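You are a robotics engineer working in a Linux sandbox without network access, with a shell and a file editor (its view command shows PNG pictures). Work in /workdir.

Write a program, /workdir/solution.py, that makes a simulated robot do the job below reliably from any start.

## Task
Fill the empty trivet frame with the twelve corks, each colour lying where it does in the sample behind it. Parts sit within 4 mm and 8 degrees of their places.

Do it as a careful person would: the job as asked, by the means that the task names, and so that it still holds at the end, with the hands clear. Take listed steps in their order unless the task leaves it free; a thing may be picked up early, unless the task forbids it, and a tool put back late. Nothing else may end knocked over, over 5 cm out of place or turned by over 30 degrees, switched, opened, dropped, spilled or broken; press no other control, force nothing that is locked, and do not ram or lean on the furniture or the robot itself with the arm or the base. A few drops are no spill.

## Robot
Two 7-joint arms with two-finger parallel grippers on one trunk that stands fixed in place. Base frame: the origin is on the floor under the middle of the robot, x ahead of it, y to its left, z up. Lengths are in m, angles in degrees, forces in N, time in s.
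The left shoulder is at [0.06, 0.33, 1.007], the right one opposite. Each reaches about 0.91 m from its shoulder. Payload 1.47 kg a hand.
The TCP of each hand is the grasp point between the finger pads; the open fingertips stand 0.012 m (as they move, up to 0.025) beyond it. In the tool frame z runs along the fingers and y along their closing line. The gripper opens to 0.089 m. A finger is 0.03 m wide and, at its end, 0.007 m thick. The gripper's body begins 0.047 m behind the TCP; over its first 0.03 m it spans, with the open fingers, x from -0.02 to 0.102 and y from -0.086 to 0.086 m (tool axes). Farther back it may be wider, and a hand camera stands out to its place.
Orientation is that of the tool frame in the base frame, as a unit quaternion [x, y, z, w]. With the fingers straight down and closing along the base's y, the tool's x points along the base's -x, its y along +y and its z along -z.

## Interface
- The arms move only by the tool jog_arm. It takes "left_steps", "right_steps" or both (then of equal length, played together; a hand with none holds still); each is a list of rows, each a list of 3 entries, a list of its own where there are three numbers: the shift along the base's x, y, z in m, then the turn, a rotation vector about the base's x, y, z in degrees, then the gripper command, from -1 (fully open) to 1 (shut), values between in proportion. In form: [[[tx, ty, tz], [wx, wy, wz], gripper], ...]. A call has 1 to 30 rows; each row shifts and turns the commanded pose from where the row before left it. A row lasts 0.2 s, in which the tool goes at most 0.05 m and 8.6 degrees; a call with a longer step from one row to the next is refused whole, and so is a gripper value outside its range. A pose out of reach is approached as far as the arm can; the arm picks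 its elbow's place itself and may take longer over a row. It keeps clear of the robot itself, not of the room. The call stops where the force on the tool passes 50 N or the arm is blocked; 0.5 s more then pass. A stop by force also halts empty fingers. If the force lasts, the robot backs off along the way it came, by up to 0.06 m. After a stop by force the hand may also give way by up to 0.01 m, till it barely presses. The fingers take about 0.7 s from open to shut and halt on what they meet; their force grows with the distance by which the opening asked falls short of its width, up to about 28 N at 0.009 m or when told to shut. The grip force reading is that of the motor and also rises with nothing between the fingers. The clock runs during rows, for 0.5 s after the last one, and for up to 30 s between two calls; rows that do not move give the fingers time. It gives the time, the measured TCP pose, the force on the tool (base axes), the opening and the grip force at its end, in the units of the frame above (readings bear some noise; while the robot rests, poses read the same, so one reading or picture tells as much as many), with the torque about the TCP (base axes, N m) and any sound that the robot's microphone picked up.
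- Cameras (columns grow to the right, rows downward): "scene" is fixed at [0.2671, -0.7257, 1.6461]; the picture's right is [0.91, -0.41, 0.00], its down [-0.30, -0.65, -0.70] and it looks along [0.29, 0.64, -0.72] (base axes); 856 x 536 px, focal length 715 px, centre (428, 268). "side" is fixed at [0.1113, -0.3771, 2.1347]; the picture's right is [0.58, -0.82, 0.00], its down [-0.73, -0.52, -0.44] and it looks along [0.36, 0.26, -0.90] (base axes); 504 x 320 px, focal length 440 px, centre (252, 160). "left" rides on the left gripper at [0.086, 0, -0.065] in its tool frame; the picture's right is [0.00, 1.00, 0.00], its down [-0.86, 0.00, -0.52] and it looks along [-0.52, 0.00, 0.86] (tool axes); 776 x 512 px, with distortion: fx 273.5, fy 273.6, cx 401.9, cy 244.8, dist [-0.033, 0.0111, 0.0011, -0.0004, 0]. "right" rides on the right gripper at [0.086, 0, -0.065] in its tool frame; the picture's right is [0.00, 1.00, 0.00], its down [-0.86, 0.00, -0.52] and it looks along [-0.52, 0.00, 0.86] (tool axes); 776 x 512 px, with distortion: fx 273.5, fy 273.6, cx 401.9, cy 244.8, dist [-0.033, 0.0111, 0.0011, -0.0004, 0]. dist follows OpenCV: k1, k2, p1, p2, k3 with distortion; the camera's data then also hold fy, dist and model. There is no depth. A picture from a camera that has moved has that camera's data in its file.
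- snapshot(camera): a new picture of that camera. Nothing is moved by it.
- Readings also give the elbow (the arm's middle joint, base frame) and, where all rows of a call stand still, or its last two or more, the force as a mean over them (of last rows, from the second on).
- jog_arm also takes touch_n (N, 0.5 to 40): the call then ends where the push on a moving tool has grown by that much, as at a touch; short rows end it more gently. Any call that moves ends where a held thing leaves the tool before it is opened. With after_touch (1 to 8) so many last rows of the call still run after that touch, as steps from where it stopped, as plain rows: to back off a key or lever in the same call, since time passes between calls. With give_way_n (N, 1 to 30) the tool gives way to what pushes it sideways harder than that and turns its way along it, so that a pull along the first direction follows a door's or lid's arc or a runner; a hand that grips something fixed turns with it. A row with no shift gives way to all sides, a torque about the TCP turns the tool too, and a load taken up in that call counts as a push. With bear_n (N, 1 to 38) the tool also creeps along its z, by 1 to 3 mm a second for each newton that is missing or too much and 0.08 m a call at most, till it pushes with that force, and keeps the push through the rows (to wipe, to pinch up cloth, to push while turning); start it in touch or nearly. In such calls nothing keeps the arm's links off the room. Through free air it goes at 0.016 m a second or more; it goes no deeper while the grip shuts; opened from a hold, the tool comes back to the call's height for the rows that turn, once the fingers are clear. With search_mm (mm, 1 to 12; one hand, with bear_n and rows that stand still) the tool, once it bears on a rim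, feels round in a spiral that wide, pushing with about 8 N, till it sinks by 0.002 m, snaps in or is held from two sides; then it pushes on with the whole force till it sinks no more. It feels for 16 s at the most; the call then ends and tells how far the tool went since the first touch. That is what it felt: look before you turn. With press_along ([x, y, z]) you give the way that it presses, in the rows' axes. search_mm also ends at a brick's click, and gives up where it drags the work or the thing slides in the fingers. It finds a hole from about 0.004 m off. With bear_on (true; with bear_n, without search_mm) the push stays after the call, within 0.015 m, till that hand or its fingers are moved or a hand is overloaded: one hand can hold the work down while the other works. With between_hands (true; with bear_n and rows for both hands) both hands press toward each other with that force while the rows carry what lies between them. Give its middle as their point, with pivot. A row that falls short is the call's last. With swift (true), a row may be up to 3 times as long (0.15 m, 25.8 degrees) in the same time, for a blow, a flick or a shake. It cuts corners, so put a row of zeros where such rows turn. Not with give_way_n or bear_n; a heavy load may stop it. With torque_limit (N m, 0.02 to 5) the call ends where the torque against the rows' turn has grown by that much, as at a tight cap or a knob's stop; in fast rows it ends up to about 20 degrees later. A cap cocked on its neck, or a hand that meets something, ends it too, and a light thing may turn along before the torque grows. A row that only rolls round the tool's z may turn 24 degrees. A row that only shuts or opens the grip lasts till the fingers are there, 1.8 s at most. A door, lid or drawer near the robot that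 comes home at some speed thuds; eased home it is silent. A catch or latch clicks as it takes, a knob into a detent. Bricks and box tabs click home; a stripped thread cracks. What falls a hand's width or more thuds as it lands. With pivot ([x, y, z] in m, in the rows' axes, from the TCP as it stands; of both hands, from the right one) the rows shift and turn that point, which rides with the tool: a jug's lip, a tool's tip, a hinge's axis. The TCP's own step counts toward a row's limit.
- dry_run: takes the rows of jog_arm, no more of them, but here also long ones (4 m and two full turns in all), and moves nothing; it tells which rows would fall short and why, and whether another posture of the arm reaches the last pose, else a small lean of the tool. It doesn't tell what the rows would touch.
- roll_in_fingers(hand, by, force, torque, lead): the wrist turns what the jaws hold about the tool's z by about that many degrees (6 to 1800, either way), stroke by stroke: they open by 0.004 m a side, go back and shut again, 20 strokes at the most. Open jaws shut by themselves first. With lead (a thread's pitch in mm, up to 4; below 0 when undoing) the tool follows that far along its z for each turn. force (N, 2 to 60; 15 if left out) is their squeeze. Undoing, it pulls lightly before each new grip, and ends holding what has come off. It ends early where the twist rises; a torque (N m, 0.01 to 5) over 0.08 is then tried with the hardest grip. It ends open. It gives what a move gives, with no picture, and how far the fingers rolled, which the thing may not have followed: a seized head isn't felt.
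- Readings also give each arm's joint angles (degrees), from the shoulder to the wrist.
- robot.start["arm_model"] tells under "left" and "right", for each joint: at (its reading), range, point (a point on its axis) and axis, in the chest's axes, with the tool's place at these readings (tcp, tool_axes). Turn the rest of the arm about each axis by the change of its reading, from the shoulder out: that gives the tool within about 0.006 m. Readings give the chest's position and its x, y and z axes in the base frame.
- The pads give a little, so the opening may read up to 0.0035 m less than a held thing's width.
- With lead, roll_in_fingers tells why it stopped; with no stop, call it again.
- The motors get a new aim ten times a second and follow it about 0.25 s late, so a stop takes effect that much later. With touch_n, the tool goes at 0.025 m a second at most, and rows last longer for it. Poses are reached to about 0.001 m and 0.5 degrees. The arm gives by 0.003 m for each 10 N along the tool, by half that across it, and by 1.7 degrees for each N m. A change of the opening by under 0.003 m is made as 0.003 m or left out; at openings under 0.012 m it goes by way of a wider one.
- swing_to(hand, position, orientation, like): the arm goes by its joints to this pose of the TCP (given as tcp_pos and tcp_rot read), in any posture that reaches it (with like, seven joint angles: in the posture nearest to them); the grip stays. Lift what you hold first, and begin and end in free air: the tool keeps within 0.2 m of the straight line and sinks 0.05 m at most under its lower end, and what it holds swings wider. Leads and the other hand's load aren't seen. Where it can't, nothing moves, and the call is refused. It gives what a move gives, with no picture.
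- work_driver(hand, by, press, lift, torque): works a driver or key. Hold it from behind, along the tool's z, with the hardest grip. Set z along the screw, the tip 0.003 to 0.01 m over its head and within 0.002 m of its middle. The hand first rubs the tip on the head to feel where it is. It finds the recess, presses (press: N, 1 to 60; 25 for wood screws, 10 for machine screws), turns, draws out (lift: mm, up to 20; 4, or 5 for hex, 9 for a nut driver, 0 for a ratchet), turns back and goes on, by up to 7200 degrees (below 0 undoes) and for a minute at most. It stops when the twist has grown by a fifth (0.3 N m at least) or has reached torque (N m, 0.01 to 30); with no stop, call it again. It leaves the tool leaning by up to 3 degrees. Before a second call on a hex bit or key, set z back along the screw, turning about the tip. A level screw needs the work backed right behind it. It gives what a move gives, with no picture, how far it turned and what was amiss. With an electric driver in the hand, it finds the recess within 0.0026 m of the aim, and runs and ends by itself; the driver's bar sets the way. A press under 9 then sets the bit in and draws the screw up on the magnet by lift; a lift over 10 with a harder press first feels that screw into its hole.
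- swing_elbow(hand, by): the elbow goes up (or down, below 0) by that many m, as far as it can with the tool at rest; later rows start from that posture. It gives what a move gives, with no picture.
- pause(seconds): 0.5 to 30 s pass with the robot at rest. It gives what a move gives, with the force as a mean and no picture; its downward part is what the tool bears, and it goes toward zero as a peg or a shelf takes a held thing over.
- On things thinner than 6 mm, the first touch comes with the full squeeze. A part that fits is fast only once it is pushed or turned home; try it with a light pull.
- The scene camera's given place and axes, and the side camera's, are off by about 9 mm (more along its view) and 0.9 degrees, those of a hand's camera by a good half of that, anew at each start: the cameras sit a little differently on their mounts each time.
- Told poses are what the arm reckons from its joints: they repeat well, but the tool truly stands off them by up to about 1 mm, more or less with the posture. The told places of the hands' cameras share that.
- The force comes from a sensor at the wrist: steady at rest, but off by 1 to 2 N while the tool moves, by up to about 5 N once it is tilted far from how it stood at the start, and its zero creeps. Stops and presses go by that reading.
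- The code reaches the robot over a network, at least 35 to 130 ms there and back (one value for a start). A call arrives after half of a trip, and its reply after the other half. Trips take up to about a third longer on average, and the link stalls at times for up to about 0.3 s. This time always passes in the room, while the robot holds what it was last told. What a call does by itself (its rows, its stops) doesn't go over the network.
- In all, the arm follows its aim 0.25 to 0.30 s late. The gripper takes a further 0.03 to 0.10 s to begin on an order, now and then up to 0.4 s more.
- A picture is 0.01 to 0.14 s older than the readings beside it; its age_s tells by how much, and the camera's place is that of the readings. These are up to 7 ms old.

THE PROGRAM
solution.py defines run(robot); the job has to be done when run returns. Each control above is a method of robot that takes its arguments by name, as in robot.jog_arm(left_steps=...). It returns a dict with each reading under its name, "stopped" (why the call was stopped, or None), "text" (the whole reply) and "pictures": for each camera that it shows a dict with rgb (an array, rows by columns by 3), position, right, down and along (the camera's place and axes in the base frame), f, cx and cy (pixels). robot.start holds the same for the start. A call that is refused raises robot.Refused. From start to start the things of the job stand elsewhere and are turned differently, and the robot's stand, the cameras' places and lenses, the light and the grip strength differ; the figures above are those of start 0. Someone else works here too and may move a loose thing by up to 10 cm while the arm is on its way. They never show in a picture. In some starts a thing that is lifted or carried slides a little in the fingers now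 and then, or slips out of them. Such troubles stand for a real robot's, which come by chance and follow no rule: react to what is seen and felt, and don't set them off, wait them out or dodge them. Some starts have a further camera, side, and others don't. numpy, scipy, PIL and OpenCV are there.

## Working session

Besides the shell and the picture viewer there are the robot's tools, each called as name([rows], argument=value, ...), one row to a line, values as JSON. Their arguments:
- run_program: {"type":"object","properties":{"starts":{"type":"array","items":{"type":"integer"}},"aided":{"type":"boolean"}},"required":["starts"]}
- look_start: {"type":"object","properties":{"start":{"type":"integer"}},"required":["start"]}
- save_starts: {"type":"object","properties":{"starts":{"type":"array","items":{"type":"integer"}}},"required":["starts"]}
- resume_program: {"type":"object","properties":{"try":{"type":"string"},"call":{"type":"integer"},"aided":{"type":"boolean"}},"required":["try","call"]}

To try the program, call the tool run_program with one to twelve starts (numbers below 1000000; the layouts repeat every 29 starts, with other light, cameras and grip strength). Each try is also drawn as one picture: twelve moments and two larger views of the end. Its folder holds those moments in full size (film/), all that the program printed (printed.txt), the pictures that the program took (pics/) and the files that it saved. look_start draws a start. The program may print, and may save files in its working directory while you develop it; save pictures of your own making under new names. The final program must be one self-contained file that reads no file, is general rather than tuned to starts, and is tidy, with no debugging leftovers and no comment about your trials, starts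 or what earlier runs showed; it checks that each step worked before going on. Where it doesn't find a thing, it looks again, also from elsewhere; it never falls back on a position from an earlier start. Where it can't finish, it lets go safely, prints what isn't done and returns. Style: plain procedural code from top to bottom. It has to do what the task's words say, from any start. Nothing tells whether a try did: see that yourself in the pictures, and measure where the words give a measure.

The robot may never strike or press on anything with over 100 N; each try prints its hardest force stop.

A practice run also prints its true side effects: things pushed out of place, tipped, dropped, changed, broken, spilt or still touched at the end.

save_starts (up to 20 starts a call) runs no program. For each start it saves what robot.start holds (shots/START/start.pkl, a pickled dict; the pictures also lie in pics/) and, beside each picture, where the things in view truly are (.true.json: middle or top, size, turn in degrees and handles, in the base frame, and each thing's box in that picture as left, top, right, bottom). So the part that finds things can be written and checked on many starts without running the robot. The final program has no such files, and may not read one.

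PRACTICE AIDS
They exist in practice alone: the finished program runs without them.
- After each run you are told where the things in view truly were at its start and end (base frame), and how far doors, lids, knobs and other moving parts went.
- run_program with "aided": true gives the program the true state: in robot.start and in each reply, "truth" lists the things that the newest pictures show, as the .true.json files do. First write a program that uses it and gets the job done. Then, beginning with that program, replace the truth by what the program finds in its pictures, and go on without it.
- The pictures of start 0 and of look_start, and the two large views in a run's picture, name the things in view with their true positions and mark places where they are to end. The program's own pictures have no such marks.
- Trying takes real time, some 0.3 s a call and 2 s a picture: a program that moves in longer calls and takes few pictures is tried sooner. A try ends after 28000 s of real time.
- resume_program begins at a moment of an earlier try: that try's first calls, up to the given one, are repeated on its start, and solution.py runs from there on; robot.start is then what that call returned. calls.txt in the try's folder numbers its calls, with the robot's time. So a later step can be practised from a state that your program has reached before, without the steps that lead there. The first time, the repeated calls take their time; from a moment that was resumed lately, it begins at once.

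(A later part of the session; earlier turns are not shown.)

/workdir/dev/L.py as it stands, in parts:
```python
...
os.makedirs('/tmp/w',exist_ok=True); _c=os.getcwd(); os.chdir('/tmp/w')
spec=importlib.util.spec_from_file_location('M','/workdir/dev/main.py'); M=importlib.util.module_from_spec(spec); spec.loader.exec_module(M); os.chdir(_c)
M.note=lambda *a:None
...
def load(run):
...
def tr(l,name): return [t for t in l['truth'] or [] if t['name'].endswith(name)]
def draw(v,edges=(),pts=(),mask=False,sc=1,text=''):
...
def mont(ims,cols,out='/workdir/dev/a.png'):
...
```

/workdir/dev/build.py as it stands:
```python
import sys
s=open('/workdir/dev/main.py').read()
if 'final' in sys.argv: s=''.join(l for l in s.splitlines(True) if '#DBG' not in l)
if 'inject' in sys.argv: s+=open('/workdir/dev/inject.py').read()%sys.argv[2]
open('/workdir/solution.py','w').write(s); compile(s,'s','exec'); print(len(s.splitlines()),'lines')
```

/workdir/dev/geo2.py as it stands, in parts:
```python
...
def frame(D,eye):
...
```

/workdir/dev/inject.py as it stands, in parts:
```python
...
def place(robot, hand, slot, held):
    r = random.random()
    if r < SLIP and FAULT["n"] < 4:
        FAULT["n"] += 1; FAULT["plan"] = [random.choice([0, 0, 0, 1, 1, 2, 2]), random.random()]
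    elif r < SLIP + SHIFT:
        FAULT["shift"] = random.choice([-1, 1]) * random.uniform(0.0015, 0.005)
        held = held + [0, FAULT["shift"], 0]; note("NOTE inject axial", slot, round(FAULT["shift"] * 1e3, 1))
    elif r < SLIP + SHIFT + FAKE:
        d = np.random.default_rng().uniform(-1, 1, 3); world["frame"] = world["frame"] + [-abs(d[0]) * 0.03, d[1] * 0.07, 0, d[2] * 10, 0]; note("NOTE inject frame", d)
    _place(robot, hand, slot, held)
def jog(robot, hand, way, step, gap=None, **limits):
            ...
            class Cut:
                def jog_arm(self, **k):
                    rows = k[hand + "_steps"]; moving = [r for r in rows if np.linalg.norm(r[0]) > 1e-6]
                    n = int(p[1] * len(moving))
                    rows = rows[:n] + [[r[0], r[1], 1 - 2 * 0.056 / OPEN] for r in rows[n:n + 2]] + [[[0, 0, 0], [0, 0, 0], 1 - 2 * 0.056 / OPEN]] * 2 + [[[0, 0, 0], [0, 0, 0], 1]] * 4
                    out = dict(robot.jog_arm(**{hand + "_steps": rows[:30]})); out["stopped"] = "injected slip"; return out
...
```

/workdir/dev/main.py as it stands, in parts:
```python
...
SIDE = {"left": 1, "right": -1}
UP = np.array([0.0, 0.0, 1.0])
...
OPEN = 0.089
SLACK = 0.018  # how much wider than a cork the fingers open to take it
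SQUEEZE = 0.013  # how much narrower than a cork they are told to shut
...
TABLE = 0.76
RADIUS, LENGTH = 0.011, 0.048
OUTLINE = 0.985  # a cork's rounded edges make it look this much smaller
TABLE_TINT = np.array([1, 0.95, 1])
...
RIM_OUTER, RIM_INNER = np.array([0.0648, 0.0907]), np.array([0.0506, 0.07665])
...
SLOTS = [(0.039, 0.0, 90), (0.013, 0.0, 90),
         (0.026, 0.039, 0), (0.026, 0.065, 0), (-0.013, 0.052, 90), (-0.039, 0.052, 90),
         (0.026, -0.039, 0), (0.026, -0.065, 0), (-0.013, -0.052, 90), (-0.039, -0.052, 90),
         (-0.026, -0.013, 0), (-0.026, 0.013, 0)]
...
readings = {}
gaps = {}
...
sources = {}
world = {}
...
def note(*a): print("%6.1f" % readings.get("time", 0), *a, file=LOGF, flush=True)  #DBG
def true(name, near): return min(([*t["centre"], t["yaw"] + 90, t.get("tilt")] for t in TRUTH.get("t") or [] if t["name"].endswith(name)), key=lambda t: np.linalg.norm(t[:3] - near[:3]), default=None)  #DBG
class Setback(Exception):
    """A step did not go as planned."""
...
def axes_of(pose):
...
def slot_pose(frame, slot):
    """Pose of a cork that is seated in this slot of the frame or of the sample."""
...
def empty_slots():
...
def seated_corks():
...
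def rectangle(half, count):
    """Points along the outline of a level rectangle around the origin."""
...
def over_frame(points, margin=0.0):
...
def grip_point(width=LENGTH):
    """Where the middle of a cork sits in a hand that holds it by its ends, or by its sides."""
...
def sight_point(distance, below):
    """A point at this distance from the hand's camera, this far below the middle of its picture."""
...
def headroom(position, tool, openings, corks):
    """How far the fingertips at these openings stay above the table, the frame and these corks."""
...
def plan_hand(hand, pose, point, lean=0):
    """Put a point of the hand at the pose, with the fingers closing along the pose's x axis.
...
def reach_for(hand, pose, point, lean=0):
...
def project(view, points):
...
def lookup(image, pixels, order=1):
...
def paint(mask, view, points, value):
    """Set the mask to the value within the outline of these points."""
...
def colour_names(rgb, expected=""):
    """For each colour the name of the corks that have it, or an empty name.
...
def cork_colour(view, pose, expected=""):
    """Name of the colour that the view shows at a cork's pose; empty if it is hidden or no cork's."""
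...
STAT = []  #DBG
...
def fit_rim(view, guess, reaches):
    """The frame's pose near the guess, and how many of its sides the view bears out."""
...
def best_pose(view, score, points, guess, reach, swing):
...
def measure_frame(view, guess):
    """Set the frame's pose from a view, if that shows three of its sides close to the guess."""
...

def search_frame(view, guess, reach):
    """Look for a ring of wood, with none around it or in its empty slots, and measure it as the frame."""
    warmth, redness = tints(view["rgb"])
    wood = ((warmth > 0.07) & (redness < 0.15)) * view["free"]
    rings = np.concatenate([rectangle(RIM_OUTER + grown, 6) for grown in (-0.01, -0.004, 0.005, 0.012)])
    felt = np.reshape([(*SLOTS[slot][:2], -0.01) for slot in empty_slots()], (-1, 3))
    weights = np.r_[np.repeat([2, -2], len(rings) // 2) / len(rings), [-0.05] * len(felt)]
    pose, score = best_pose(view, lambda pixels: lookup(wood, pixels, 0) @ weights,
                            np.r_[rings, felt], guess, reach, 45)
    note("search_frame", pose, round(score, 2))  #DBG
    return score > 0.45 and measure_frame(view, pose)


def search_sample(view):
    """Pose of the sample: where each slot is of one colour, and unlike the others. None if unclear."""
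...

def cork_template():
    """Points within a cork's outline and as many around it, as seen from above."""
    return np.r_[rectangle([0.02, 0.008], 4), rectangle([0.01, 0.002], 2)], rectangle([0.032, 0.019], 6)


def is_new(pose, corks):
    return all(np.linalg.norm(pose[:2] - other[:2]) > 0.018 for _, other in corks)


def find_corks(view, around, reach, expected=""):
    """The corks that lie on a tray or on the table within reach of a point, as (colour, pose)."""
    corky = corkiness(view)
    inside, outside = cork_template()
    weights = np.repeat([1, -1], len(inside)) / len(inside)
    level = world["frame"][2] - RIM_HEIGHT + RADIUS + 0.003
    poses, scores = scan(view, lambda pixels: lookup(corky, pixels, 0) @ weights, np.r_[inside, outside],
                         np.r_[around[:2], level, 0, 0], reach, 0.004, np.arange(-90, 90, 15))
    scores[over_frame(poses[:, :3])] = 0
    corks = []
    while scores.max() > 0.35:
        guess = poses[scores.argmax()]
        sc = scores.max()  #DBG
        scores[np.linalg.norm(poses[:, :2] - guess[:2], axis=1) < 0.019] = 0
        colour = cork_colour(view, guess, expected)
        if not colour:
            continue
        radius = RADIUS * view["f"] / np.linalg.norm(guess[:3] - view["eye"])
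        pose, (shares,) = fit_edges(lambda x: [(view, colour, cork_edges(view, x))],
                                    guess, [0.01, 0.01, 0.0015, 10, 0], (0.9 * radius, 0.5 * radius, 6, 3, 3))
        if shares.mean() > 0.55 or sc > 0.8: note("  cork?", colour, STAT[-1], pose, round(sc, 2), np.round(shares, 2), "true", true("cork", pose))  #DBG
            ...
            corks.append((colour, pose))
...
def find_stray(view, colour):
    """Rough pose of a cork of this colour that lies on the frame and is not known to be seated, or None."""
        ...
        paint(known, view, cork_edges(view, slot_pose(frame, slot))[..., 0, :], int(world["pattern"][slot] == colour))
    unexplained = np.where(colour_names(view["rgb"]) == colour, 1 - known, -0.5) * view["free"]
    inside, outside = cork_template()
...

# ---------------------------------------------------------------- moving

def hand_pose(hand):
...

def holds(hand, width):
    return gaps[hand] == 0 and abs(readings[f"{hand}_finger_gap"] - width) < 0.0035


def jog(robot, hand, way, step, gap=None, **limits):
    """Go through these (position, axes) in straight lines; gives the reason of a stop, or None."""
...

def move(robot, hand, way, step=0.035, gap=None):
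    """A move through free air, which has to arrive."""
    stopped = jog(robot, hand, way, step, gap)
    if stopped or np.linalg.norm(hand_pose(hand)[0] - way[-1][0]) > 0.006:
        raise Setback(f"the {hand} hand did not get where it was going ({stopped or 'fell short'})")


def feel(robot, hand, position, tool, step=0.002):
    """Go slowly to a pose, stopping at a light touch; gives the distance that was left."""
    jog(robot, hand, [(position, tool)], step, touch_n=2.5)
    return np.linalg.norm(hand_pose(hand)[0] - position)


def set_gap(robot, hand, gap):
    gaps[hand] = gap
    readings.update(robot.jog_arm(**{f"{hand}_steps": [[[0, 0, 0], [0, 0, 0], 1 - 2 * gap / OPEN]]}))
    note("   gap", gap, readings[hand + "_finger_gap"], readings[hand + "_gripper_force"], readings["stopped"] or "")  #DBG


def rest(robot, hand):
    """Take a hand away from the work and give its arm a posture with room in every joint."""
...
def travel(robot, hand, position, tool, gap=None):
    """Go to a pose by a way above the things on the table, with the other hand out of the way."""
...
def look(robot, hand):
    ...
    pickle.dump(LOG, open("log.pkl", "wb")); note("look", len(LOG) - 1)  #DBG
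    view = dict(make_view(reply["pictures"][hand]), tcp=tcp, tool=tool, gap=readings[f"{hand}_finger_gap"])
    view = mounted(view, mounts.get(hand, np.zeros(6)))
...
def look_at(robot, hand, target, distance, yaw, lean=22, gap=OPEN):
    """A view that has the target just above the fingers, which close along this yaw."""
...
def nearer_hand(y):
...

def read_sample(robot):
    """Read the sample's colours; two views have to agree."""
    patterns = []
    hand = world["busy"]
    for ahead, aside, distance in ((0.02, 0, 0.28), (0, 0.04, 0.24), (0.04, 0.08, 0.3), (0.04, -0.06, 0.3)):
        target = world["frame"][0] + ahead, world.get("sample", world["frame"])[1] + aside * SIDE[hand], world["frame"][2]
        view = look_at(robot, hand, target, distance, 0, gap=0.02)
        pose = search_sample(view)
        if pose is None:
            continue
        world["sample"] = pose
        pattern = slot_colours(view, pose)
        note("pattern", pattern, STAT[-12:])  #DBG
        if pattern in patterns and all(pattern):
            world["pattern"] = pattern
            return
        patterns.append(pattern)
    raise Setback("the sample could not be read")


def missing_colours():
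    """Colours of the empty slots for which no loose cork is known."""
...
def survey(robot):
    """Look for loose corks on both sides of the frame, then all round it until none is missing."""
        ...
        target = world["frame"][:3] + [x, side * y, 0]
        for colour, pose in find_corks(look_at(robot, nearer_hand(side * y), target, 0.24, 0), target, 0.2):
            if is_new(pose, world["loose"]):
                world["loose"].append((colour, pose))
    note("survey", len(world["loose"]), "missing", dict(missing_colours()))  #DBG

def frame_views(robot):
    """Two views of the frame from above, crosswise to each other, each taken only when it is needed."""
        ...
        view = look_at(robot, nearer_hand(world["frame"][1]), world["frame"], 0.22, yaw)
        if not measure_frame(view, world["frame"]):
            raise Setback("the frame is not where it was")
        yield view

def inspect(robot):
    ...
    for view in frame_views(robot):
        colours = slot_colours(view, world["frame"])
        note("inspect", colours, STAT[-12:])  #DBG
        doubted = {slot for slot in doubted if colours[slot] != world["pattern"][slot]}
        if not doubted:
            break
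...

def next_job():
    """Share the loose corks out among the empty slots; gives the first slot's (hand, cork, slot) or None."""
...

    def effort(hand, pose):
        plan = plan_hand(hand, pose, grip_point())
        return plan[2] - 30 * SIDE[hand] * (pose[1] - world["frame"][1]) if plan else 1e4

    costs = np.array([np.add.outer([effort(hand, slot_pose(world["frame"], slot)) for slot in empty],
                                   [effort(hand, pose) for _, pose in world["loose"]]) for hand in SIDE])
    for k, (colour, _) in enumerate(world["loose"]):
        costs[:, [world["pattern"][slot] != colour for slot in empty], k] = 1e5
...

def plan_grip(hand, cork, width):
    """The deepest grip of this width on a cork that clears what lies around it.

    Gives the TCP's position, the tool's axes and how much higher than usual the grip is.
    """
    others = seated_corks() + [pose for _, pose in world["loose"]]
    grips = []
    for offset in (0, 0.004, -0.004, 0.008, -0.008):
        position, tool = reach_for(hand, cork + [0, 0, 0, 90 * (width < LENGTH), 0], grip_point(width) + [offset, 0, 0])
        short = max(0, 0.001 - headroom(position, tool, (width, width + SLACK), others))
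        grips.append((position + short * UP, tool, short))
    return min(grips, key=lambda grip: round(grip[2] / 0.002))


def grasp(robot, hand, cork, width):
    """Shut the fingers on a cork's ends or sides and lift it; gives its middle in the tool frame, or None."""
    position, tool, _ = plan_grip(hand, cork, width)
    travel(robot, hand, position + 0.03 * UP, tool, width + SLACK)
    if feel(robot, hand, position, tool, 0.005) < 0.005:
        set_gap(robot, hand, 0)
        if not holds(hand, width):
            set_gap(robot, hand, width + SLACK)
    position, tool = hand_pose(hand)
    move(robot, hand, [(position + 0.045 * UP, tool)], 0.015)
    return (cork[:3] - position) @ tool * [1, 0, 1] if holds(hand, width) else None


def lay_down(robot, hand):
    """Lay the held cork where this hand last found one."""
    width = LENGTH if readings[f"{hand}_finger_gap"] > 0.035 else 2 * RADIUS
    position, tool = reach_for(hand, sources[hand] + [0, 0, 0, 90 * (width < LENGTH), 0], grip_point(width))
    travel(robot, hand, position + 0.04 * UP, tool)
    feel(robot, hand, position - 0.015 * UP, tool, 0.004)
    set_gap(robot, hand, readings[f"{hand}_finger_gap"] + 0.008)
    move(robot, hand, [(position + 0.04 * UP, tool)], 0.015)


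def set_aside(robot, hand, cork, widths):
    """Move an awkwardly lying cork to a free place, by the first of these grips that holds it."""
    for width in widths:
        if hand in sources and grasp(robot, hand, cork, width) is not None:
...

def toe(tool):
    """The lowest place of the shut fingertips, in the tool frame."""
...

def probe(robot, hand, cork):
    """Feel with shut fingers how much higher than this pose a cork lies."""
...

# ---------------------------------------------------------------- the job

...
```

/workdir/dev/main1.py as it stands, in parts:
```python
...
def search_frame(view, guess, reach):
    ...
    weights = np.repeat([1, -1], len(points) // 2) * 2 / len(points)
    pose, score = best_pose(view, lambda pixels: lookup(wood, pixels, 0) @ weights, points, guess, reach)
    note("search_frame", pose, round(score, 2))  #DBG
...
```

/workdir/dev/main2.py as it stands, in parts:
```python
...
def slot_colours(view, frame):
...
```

View /workdir/dev/a.png

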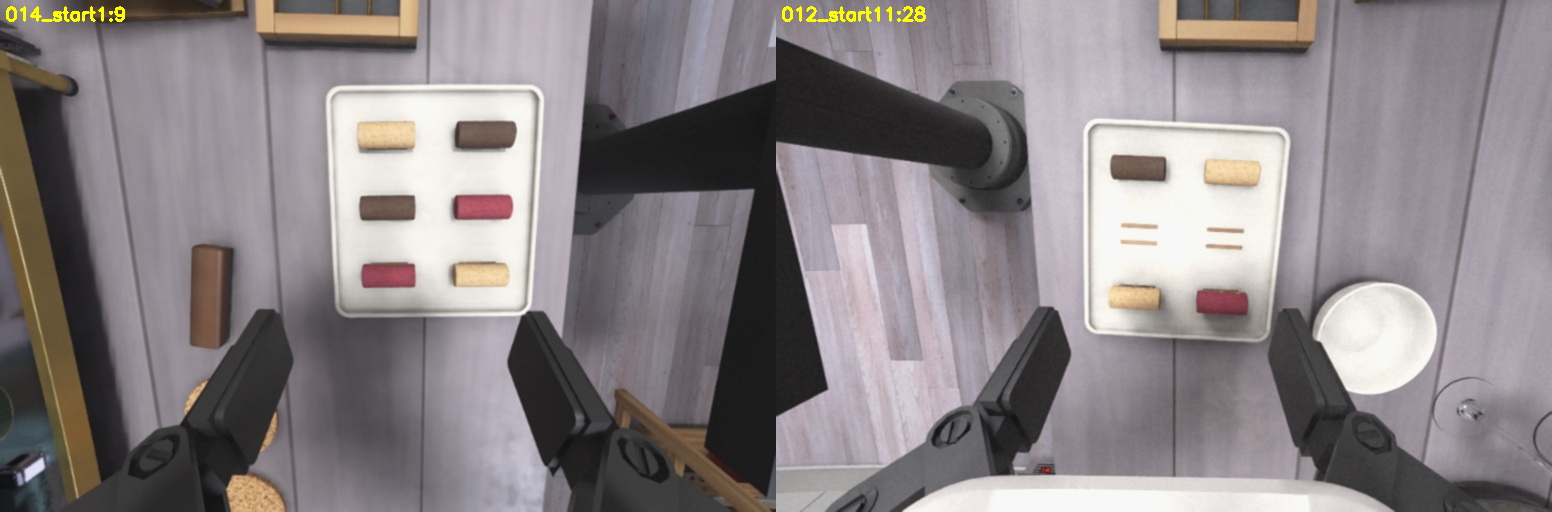

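```bash
cd /workdir && python - <<'E'
s=open('dev/main.py').read()
def rep(a,b,n=1):
    global s
    assert s.count(a)==n,(s.count(a),a); s=s.replace(a,b)
def between(a,b,new):
    global s
    i=s.index(a); j=s.index(b,i); s=s[:i]+new+s[j:]

between('def read_sample(robot):','def missing_colours','''def read_sample(robot):
    """Read the sample's colours until each is ahead of any other by two views."""
    votes = np.zeros((len(SLOTS), len(COLOURS)), int)
    hand = world["busy"]
    for ahead, aside, distance in ((0.02, 0, 0.28), (0, 0.02, 0.25), (0.04, -0.04, 0.3), (0.04, 0.06, 0.3)):
        x, y, z = world["frame"][:3]
        target = x + ahead, world.get("sample", world["frame"])[1] + aside * SIDE[hand], z
        view = look_at(robot, hand, target, distance, 0, gap=0.02)
        pose = search_sample(view)
        if pose is None:
            continue
        world["sample"] = pose
        votes += np.equal.outer([cork_colour(view, slot_pose(pose, slot)) for slot in range(len(SLOTS))], COLOURS)
        note("pattern", votes.argmax(1), votes.max(1), STAT[-12:])  #DBG
        if np.diff(np.sort(votes))[:, -1].min() >= 2:
            world["pattern"] = [COLOURS[k] for k in votes.argmax(1)]
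            return
    raise Setback("the sample could not be read")


''')
rep('''votes += np.equal.outer([cork_colour(view, slot_pose(pose, slot)) for slot in range(len(SLOTS))], COLOURS)''',
'''colours = [cork_colour(view, slot_pose(pose, slot)) for slot in range(len(SLOTS))]
        votes += np.array(colours)[:, None] == np.array(COLOURS)''')
rep('''RADIUS, LENGTH = 0.011, 0.048
''','''COLOURS = ["pale", "dark", "wine"]
RADIUS, LENGTH = 0.011, 0.048
''')
rep('''        for colour, pose in find_corks(look_at(robot, nearer_hand(side * y), target, 0.24, 0), target, 0.2):
            if is_new(pose, world["loose"]):
                world["loose"].append((colour, pose))
''','''        seen = find_corks(look_at(robot, nearer_hand(side * y), target, 0.24, 0), target, 0.2)
        world["loose"] = seen + [(colour, pose) for colour, pose in world["loose"] if is_new(pose, seen)]
''')
between('''        colours = slot_colours(view, world["frame"])''','''        if not doubted:''','''        doubted = {slot for slot, colour in enumerate(world["pattern"])
                   if slot in doubted and cork_colour(view, slot_pose(world["frame"], slot), colour) != colour}
        note("inspect", doubted, STAT[-12:])  #DBG
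''')

between('def cork_template():','def is_new','''def cork_template(margin):
    """Points within a cork's outline as seen from above, and as many that lie around it by a margin."""
    half = np.array([LENGTH / 2, RADIUS])
    return np.r_[rectangle(half - margin / 2.5, 8), rectangle(half / 3, 2), rectangle(half + margin, 10)]


''')
rep('''    inside, outside = cork_template()
    weights = np.repeat([1, -1], len(inside)) / len(inside)
''','''    points = cork_template(0.008)
    weights = np.repeat([2, -2], len(points) // 2) / len(points)
''')
rep('@ weights, np.r_[inside, outside],','@ weights, points,')
between('''    unexplained = np.where(colour_names''','''# ---------------------------------------------------------------- moving''','''    unexplained = np.where(colour_names(view["rgb"], colour) == colour, 1 - known, -0.5) * view["free"]
    surroundings = np.ones_like(known)
    paint(surroundings, view, frame[:3] + rectangle(RIM_OUTER + 0.008, 1) @ axes_of(frame).T + RADIUS * UP, 0)
    unexplained = np.where(surroundings, np.minimum(unexplained, 0), unexplained)

    def score(pixels):
        within, around = np.split(lookup(unexplained, pixels, 0), 2, -1)
        return within.mean(-1) - np.maximum(around, 0).mean(-1)

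    pose, quality = best_pose(view, score, cork_template(0.003), frame + [0, 0, 0.008, 0, 0], RIM_OUTER[1], 90)
    note("NOTE stray?", colour, pose, round(quality, 2), "true", true("cork", pose))  #DBG
    return pose if quality > 0.3 else None


''')
open('dev/main.py','w').write(s)
E
cat > dev/h7.py <<'E'
"""stray benchmark on the logged stray views; sample scores"""
import sys; sys.path.insert(0,'dev')
from L import *
from multiprocessing import Pool
C=[]
for run in sum((sorted(glob.glob('runs/'+a+'*')) for a in sys.argv[1:]),[]):
    L=load(run[5:]); i=None
    for line in open(run+'/log.txt'):
        w=line.split()
        if w[1:2]==['look']: i=int(w[2])
        if 'stray?' in line: C.append((run[5:],i,L[i],w[3]))
def one(c):
    run,i,l,col=c; v=view(l); got=[]; M.note=lambda *a:got.append(a); M.find_stray(v,col); p,q=got[-1][2:4]
    S=[np.r_[t['centre'],t['yaw']+90] for t in tr(l,' cork') if t['name'][:4]==col and M.over_frame(np.array(t['centre'])) and all(np.linalg.norm(t['centre']-s[:3])>.004 for s in M.seated_corks())]
    g=min(S,key=lambda g:np.linalg.norm(g[:2]-p[:2]),default=None)
    return f"{run}:{i} {col} {q} "+('none' if g is None else f"err {((p[:2]-g[:2])*1e3).round()} {(p[3]-g[3]+90)%180-90:.0f} z {g[2]}")
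with Pool(2) as P: R=P.map(one,C)
print('\n'.join(r for r in R if 'none' not in r)); print('none:',sorted((r.split()[2],r.split()[0],r.split()[1]) for r in R if 'none' in r)[::-1][:8])
E
time python dev/h7.py 014
```

```text
014_start1:27 wine 0.8500000238418579 err [ 1. -1.] 0 z 0.793
014_start1:44 wine 0.9599999785423279 err [-0. -1.] -2 z 0.793
014_start1:76 pale 0.9800000190734863 err [-4.  4.] 42 z 0.787
014_start1:86 pale 0.8999999761581421 err [-3.  3.] 67 z 0.782
014_start1:101 pale 0.9800000190734863 err [-5.  5.] -0 z 0.786
014_start1:115 pale 0.949999988079071 err [0. 6.] -33 z 0.787
014_start1:125 pale 0.9800000190734863 err [-3.  3.] -39 z 0.787
014_start1:154 dark 0.699999988079071 err [5. 0.] 1 z 0.786
014_start1:164 dark 0.38999998569488525 err [-8. 18.] -89 z 0.782
014_start10:33 dark 0.7099999785423279 err [-2. -1.] -4 z 0.786
014_start10:43 dark 0.6800000071525574 err [ 2. -1.] 0 z 0.786
014_start2:60 pale 0.7900000214576721 err [-2. -7.] 4 z 0.786
014_start2:77 pale 0.41999998688697815 err [76.  9.] 89 z 0.793
014_start2:78 pale 0.550000011920929 err [  79. -111.] -89 z 0.793
014_start2:91 wine 0.7799999713897705 err [0. 1.] -3 z 0.793
014_start2:124 pale 0.8999999761581421 err [3. 7.] -1 z 0.787
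014_start2:125 pale 0.9800000190734863 err [2. 8.] -3 z 0.787
014_start2:135 pale 0.9200000166893005 err [4. 4.] 0 z 0.782
014_start2:136 pale 0.9599999785423279 err [4. 4.] -2 z 0.782
014_start2:223 dark 0.6100000143051147 err [2. 3.] -5 z 0.786
014_start8:49 pale 0.75 err [ 3. -4.] 5 z 0.786
014_start8:70 pale 0.75 err [-5. -7.] 1 z 0.787
014_start8:113 pale 0.949999988079071 err [-4.  4.] 2 z 0.786
014_start8:150 wine 0.8299999833106995 err [-1.  2.] 5 z 0.786
none: [('0.6200000047683716', '014_start2:211', 'pale'), ('0.5099999904632568', '014_start2:173', 'pale'), ('0.49000000953674316', '014_start2:185', 'pale'), ('0.47999998927116394', '014_start2:223', 'pale'), ('0.46000000834465027', '014_start2:158', 'pale'), ('0.44999998807907104', '014_start2:212', 'pale'), ('0.44999998807907104', '014_start2:198', 'pale'), ('0.44999998807907104', '014_start2:186', 'pale')]
real	0m8.859s
user	0m15.574s
sys	0m0.391s
```

```bash
cd /workdir && cat > dev/h8.py <<'E'
import sys; sys.path.insert(0,'dev')
from L import *
ims=[]
for a in sys.argv[1:]:
    run,i,col=a.split(':'); l=load(run)[int(i)]; v=view(l); got=[]; M.note=lambda *a:got.append(a); M.find_stray(v,col); p=got[-1][2]
    im=draw(v,pts=[p[:3]+M.rectangle([.024,.011],12)@M.axes_of(p).T],sc=1.6,text='')
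    m=cv2.resize((M.colour_names(v['rgb'],col)==col).astype('uint8'),im.shape[1::-1],interpolation=0); cs,_=cv2.findContours(m,cv2.RETR_LIST,cv2.CHAIN_APPROX_NONE); cv2.drawContours(im,cs,-1,(0,200,0),1)
    c=(M.project(v,M.world['frame'][:3])*1.6).astype(int); im=np.pad(im,((300,300),(300,300),(0,0)))[c[1]+300-250:c[1]+300+230,c[0]+300-250:c[0]+300+250].copy(); cv2.putText(im,a+' %.2f'%got[-1][3],(5,20),0,.6,(0,255,255),2); ims.append(im)
mont(ims,3)
E
python dev/h8.py 014_start1:76:pale 014_start1:101:pale 014_start2:77:pale 014_start2:125:pale 014_start2:211:pale 014_start1:164:dark
```

```text
(no output)
```

View /workdir/dev/a.png

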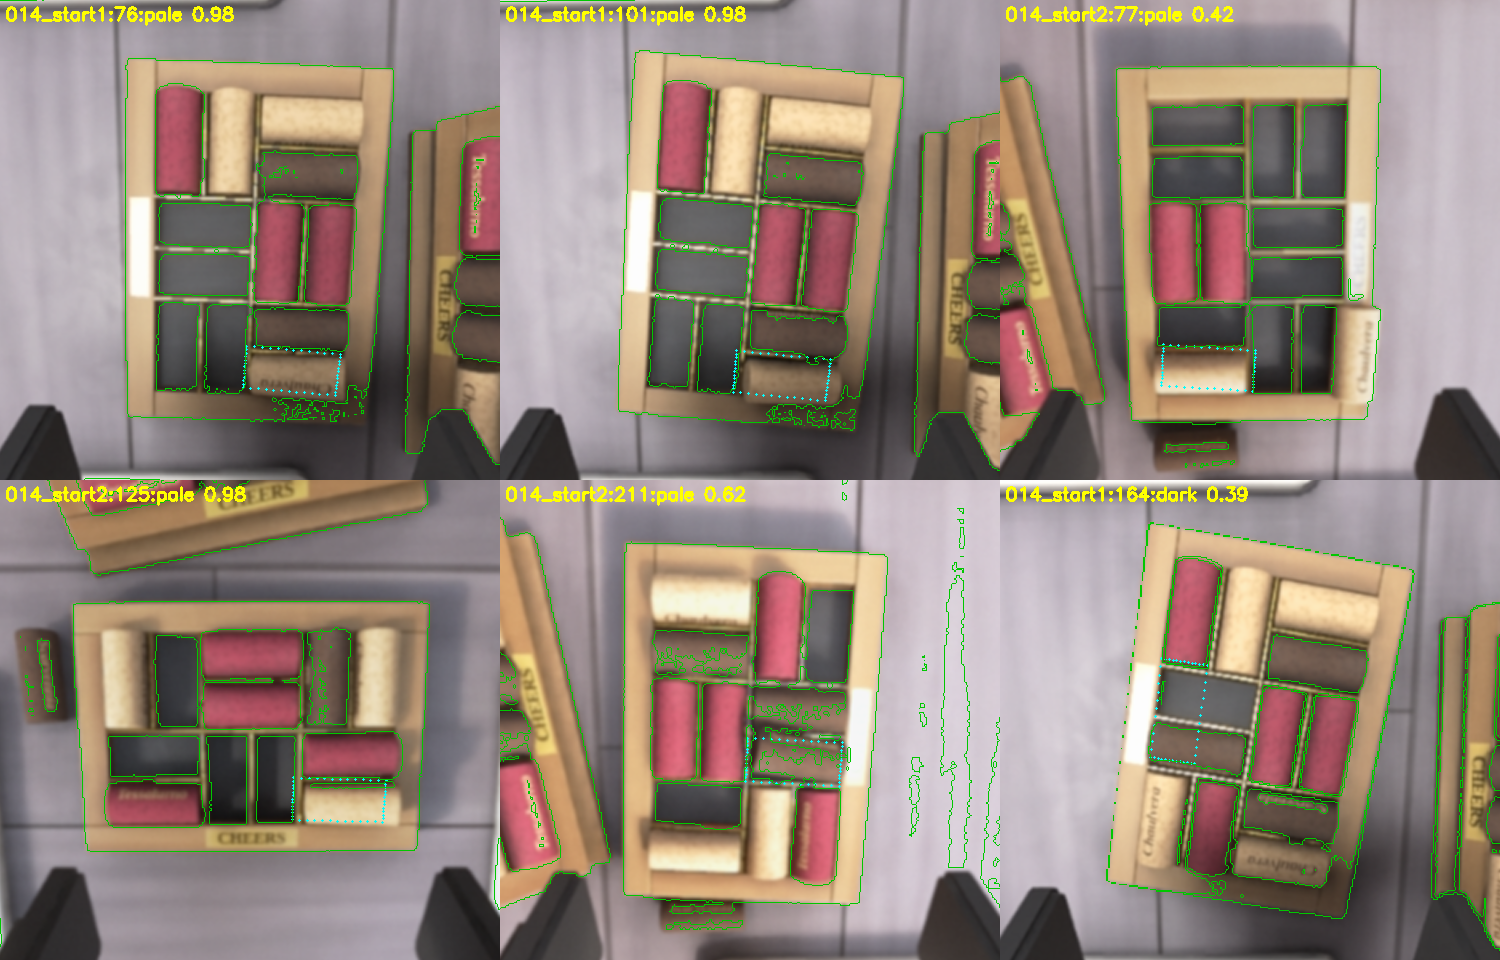

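```bash
cd /workdir && python - <<'E'
s=open('dev/main.py').read()
def rep(a,b,n=1):
    global s
    assert s.count(a)==n,(s.count(a),a); s=s.replace(a,b)
def between(a,b,new):
    global s
    i=s.index(a); j=s.index(b,i); s=s[:i]+new+s[j:]
rep('colour_names(view["rgb"], colour) == colour','colour_names(view["rgb"]) == colour')

rep('''def holds(hand, width):
    return gaps[hand] == 0 and abs(readings[f"{hand}_finger_gap"] - width) < 0.0035
''','''def finger_gap(hand):
    return readings[f"{hand}_finger_gap"]


def holds(hand, width=None):
    """Whether something, of this width if one is given, keeps the fingers from shutting as told."""
    return finger_gap(hand) > gaps[hand] + 0.006 and (width is None or abs(finger_gap(hand) - width) < 0.0035)
''')
rep('gap=readings[f"{hand}_finger_gap"])','gap=finger_gap(hand))')
between('def move(robot','def set_gap','''def move(robot, hand, way, step=0.035, gap=None):
    """A move through free air, which has to arrive."""
    for rest_of_way in (way, way[-1:]):
        stopped = jog(robot, hand, rest_of_way, step, gap)
        if stopped:
            break
        if np.linalg.norm(hand_pose(hand)[0] - way[-1][0]) < 0.006:
            return
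    raise Setback(f"the {hand} hand did not get where it was going ({stopped or 'fell short'})")


def feel(robot, hand, position, tool, step=0.002, force=2.5):
    """Go slowly to a pose, stopping at a touch of this force; gives the distance that was left."""
    jog(robot, hand, [(position, tool)], step, touch_n=force)
    return np.linalg.norm(hand_pose(hand)[0] - position)


''')

between('def plan_grip(','def toe(','''def plan_grip(hand, cork, width):
    """The deepest grip of this width on a cork that clears what lies around it.

    Gives the TCP's position, the tool's axes and how much higher than usual the grip is.
    """
    others = seated_corks() + [pose for _, pose in world["loose"]]
    across = cork + [0, 0, 0, 90 * (width < LENGTH), 0]
    grips = []
    for offset in np.array([0, 1, -1, 2, -2]) * (0.004 if width == LENGTH else 0.012):
        position, tool = reach_for(hand, across, grip_point(width) + [offset, 0, 0])
        short = max(0, 0.001 - headroom(position, tool, (width, width + SLACK), others))
        grips.append((position + short * UP, tool, short))
    return min(grips, key=lambda grip: round(grip[2] / 0.002))


def grasp(robot, hand, cork, width):
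    """Shut the fingers on a cork's ends or sides and lift it; gives its middle in the tool frame, or None."""
    position, tool, _ = plan_grip(hand, cork, width)
    travel(robot, hand, position + 0.03 * UP, tool, width + SLACK)
    if feel(robot, hand, position, tool, 0.005) < (0.005 if width == LENGTH else 0.01):
        set_gap(robot, hand, width - SQUEEZE)
        if not holds(hand, width):
            set_gap(robot, hand, width + SLACK)
    position, tool = hand_pose(hand)
    move(robot, hand, [(position + 0.035 * UP, tool)], 0.015)
    return (cork[:3] - position) @ tool * [1, 0, 1] if holds(hand, width) else None


def lay_down(robot, hand):
    """Lay the held cork where this hand last found one."""
    width = LENGTH if finger_gap(hand) > 0.035 else 2 * RADIUS
    position, tool = reach_for(hand, sources[hand] + [0, 0, 0, 90 * (width < LENGTH), 0], grip_point(width))
    travel(robot, hand, position + 0.035 * UP, tool)
    feel(robot, hand, position - 0.015 * UP, tool, 0.004)
    set_gap(robot, hand, width + 0.008)
    move(robot, hand, [(position + 0.035 * UP, tool)], 0.015)


def set_aside(robot, hand, cork, widths):
    """Move an awkwardly lying cork to a free place, by the first of these grips that holds it."""
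    for width in widths:
        if hand in sources and grasp(robot, hand, cork, width) is not None:
            lay_down(robot, hand)
            return
    raise Setback("a cork lies where the fingers cannot take it")


def look_closely(robot, hand, colour, cork):
    """The exact pose of a loose cork, seen from where it is to be taken or else from straight above."""
    for height, lean in ((0.04, 0), (0.06, 32)):
        position, tool = reach_for(hand, cork + [0, 0, height - 0.035, 0, 0], grip_point(), lean)
        travel(robot, hand, position + 0.035 * UP, tool, LENGTH + SLACK)
        for name, pose in find_corks(look(robot, hand), cork, 0.012, colour):
            if name == colour:
                return pose
    raise Setback(f"a {colour} cork is not where it was")


def pick(robot, hand, index):
    """Take a loose cork by its ends; gives its middle in the tool frame."""
    cork = look_closely(robot, hand, *world["loose"].pop(index))
    held = grasp(robot, hand, cork, LENGTH) if plan_grip(hand, cork, LENGTH)[2] < 0.005 else None
    if held is None:
        set_aside(robot, hand, cork, [2 * RADIUS])
        raise Setback("a cork could not be taken by its ends")
    sources[hand] = cork
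    return held


def sight_slot(robot, hand, slot, held):
    """Carry a cork to where the hand sees most of the frame, turned as for its slot, and measure the frame."""
    frame, (x, _, yaw) = world["frame"], SLOTS[slot]
    position, tool = reach_for(hand, slot_pose(frame, slot), held)
    if yaw:
        # A cork is turned only above the frame, so that it cannot roll toward the table's edge.
        travel(robot, hand, *reach_for(hand, frame + [-0.02, 0.03 * SIDE[hand], 0.045, 0, 0], held))
        travel(robot, hand, position + 0.055 * UP, tool)
    else:
        near_rim = frame[:3] + axes_of(frame) @ [x, RIM_OUTER[1] * SIDE[hand], 0]
        travel(robot, hand, near_rim - tool @ sight_point(0.18, 0.02), tool)
    check_frame(look(robot, hand))


def place(robot, hand, slot, held):
    """Lower the held cork into its slot and let go."""
    sight_slot(robot, hand, slot, held)
    position, tool = reach_for(hand, slot_pose(world["frame"], slot), held)
    # The way in runs square to the cork's axis, so that a tilted cork slides past the slot's ends.
    out = UP - tool[2, 1] * tool[:, 1]
    out /= out[2]
    travel(robot, hand, position + 0.035 * out, tool)
    if fit_rim(look(robot, hand), world["frame"], (4, 3))[1] < 2:
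        raise Setback("the frame is not where it was")
    release = LENGTH + 0.006
    short = max(0, 0.001 - headroom(position, tool, (LENGTH, release), seated_corks()))
    if holds(hand, LENGTH) and feel(robot, hand, position + 0.017 * out, tool, 0.005) < 0.003:
        jog(robot, hand, [(position + 0.0155 * out, tool), (position + short * out, tool)], 0.0015, touch_n=2.5)
    note("LOWERED", slot, "to", round((hand_pose(hand)[0] - position)[2] * 1e3, 1), "planned", round(short * 1e3, 1), "lean/tilt", np.round(np.degrees(np.arcsin(tool[2, :2]))), "held", held * 1e3, "axial", round((hand_pose(hand)[0] - position) @ tool[:, 1] * 1e3, 1))  #DBG
    if not holds(hand, LENGTH):
        raise Setback("a cork slipped out of the fingers")
    if hand_pose(hand)[0][2] > position[2] + max(0.014, short + 0.003):
        raise Setback("something is in the way above a slot")
    set_gap(robot, hand, release)
    move(robot, hand, [(position + 0.03 * out, tool)], 0.01)


''')
rep('''def search_frame(view''','''def check_frame(view):
    """Measure the frame afresh in a view; it has to be about where it was."""
    before = world["frame"]
    if not measure_frame(view, before) or (abs(world["frame"] - before)[:4] > [0.005, 0.005, 0.005, 2]).any():
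        raise Setback("the frame is not where it was")


def search_frame(view''')
rep('''        if not measure_frame(view, world["frame"]):
            raise Setback("the frame is not where it was")
        yield view''','''        check_frame(view)
        yield view''')

between('def probe(','# ---------------------------------------------------------------- the job','''def press(robot, hand, spot, force):
    """Press with shut fingers on top of a cork that should lie at this pose; gives how much higher it lies."""
    _, tool = reach_for(hand, spot, grip_point())
    top = spot[:3] + RADIUS * UP - tool @ toe(tool)
    travel(robot, hand, top + 0.022 * UP, tool, 0)
    feel(robot, hand, top - 0.005 * UP, tool, force=force)
    height = hand_pose(hand)[0][2] - top[2]
    move(robot, hand, [(top + 0.022 * UP, tool)], 0.01)
    return height


def nudge(robot, hand, cork, outward):
    """Sweep shut fingers inward just above a seated cork's place, to push a raised end toward its slot."""
    start = cork + np.r_[(LENGTH / 2 + 0.015) * outward + (RADIUS + 0.003) * UP, 0, 0]
    _, tool = reach_for(hand, start, grip_point())
    position = start[:3] - tool @ toe(tool) + (toe(tool)[1] * tool[:, 1] @ outward) * outward
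    travel(robot, hand, position + 0.019 * UP, tool)
    if feel(robot, hand, position, tool, 0.003) < 0.004:
        feel(robot, hand, position - 0.014 * outward, tool)
    back = hand_pose(hand)[0] + 0.002 * outward
    move(robot, hand, [(back, tool), (np.r_[back[:2], position[2] + 0.019], tool)], 0.01)


def seat(robot, hand, slot):
    """Feel for the cork in a slot, and nudge and press its ends while it lies high; says if it is seated."""
    cork = slot_pose(world["frame"], slot)
    height = press(robot, hand, cork, 2.5)
    note("PROBE", slot, round(height * 1e3, 1))  #DBG
    for side in (1, -1, 1, -1):
        if 0.0025 < height < 0.012:
            outward = side * axes_of(cork)[:, 0]
            nudge(robot, hand, cork, outward)
            press(robot, hand, cork + np.r_[0.015 * outward, 0, 0], 14)
            height = press(robot, hand, cork, 2.5)
            note("PROBE", slot, round(height * 1e3, 1))  #DBG
    return -0.0045 < height <= 0.0025


def slot_under(cork):
    """The empty slot in which a cork lies more or less, or None."""
    for slot in empty_slots():
        off = cork - slot_pose(world["frame"], slot)
        if np.linalg.norm(off[:2]) < 0.009 and abs(np.sin(np.radians(off[3]))) < 0.25:
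            return slot
    return None


def clear_stray(robot):
    """Look on the frame for a missing cork; seat it if it lies in a slot of its colour, else take it off."""
    strays = ((colour, find_stray(view, colour)) for view in frame_views(robot) for colour in missing_colours())
    colour, cork = next(((colour, cork) for colour, cork in strays if cork is not None), (None, None))
    if cork is None:
        return
    slot = slot_under(cork)
    cork = np.r_[cork[:2], world["frame"][2], cork[3:]] if slot is None else slot_pose(world["frame"], slot)
    hand = min(SIDE, key=lambda hand: effort(hand, cork) + 1e3 * (hand not in sources))
    if slot is not None and colour == world["pattern"][slot] and seat(robot, hand, slot):
        world["filled"].add(slot)
    else:
        set_aside(robot, hand, cork, [LENGTH, 2 * RADIUS])
        survey(robot)


def let_go(robot, hand):
    """Lay down a cork that the hand still holds, and take the hand away."""
    if holds(hand) and hand in sources:
        try:
            lay_down(robot, hand)
        except Setback:
            position, tool = hand_pose(hand)
            if holds(hand):
                feel(robot, hand, np.r_[position[:2], TABLE + 0.025], tool, 0.005)
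                set_gap(robot, hand, finger_gap(hand) + 0.008)
    rest(robot, hand)


''')
rep('''
    def effort(hand, pose):
        plan = plan_hand(hand, pose, grip_point())
        return plan[2] - 30 * SIDE[hand] * (pose[1] - world["frame"][1]) if plan else 1e4

''','')
rep('''def next_job():''','''def effort(hand, pose):
    """How awkward it is for this hand to hold a cork at this pose; huge if it cannot."""
    plan = plan_hand(hand, pose, grip_point())
    return plan[2] - 30 * SIDE[hand] * (pose[1] - world["frame"][1]) if plan else 1e4


def next_job():''')
open('dev/main.py','w').write(s)
i=open('dev/inject.py').read()
i=i.replace("[[[0, 0, 0], [0, 0, 0], 1]] * 4","[[[0, 0, 0], [0, 0, 0], 1 - 2 * gaps[hand] / OPEN]] * 4").replace("random.choice([0, 0, 0, 1, 1, 2, 2])","random.choice([0, 0, 0, 1, 1, 2, 2, 3])")
open('dev/inject.py','w').write(i)
E
grep -n 'finger_gap"\]' dev/main.py | grep -v DBG; sed -n '/^def next_job/,/^def plan_grip/p' dev/main.py; python dev/build.py; python -m pyflakes solution.py 2>/dev/null | head
```

```text
521:    return readings[f"{hand}_finger_gap"]
def next_job():
    """Share the loose corks out among the empty slots; gives the first slot's (hand, cork, slot) or None."""
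    empty = empty_slots()
    costs = np.array([np.add.outer([effort(hand, slot_pose(world["frame"], slot)) for slot in empty],
                                   [effort(hand, pose) for _, pose in world["loose"]]) for hand in SIDE])
    for k, (colour, _) in enumerate(world["loose"]):
        costs[:, [world["pattern"][slot] != colour for slot in empty], k] = 1e5
    for row, k in zip(*linear_sum_assignment(costs.min(0))):
        if costs[:, row, k].min() < 1e3:
            return list(SIDE)[costs[:, row, k].argmin()], k, empty[row]
    return None


def plan_grip(hand, cork, width):
972 lines
```

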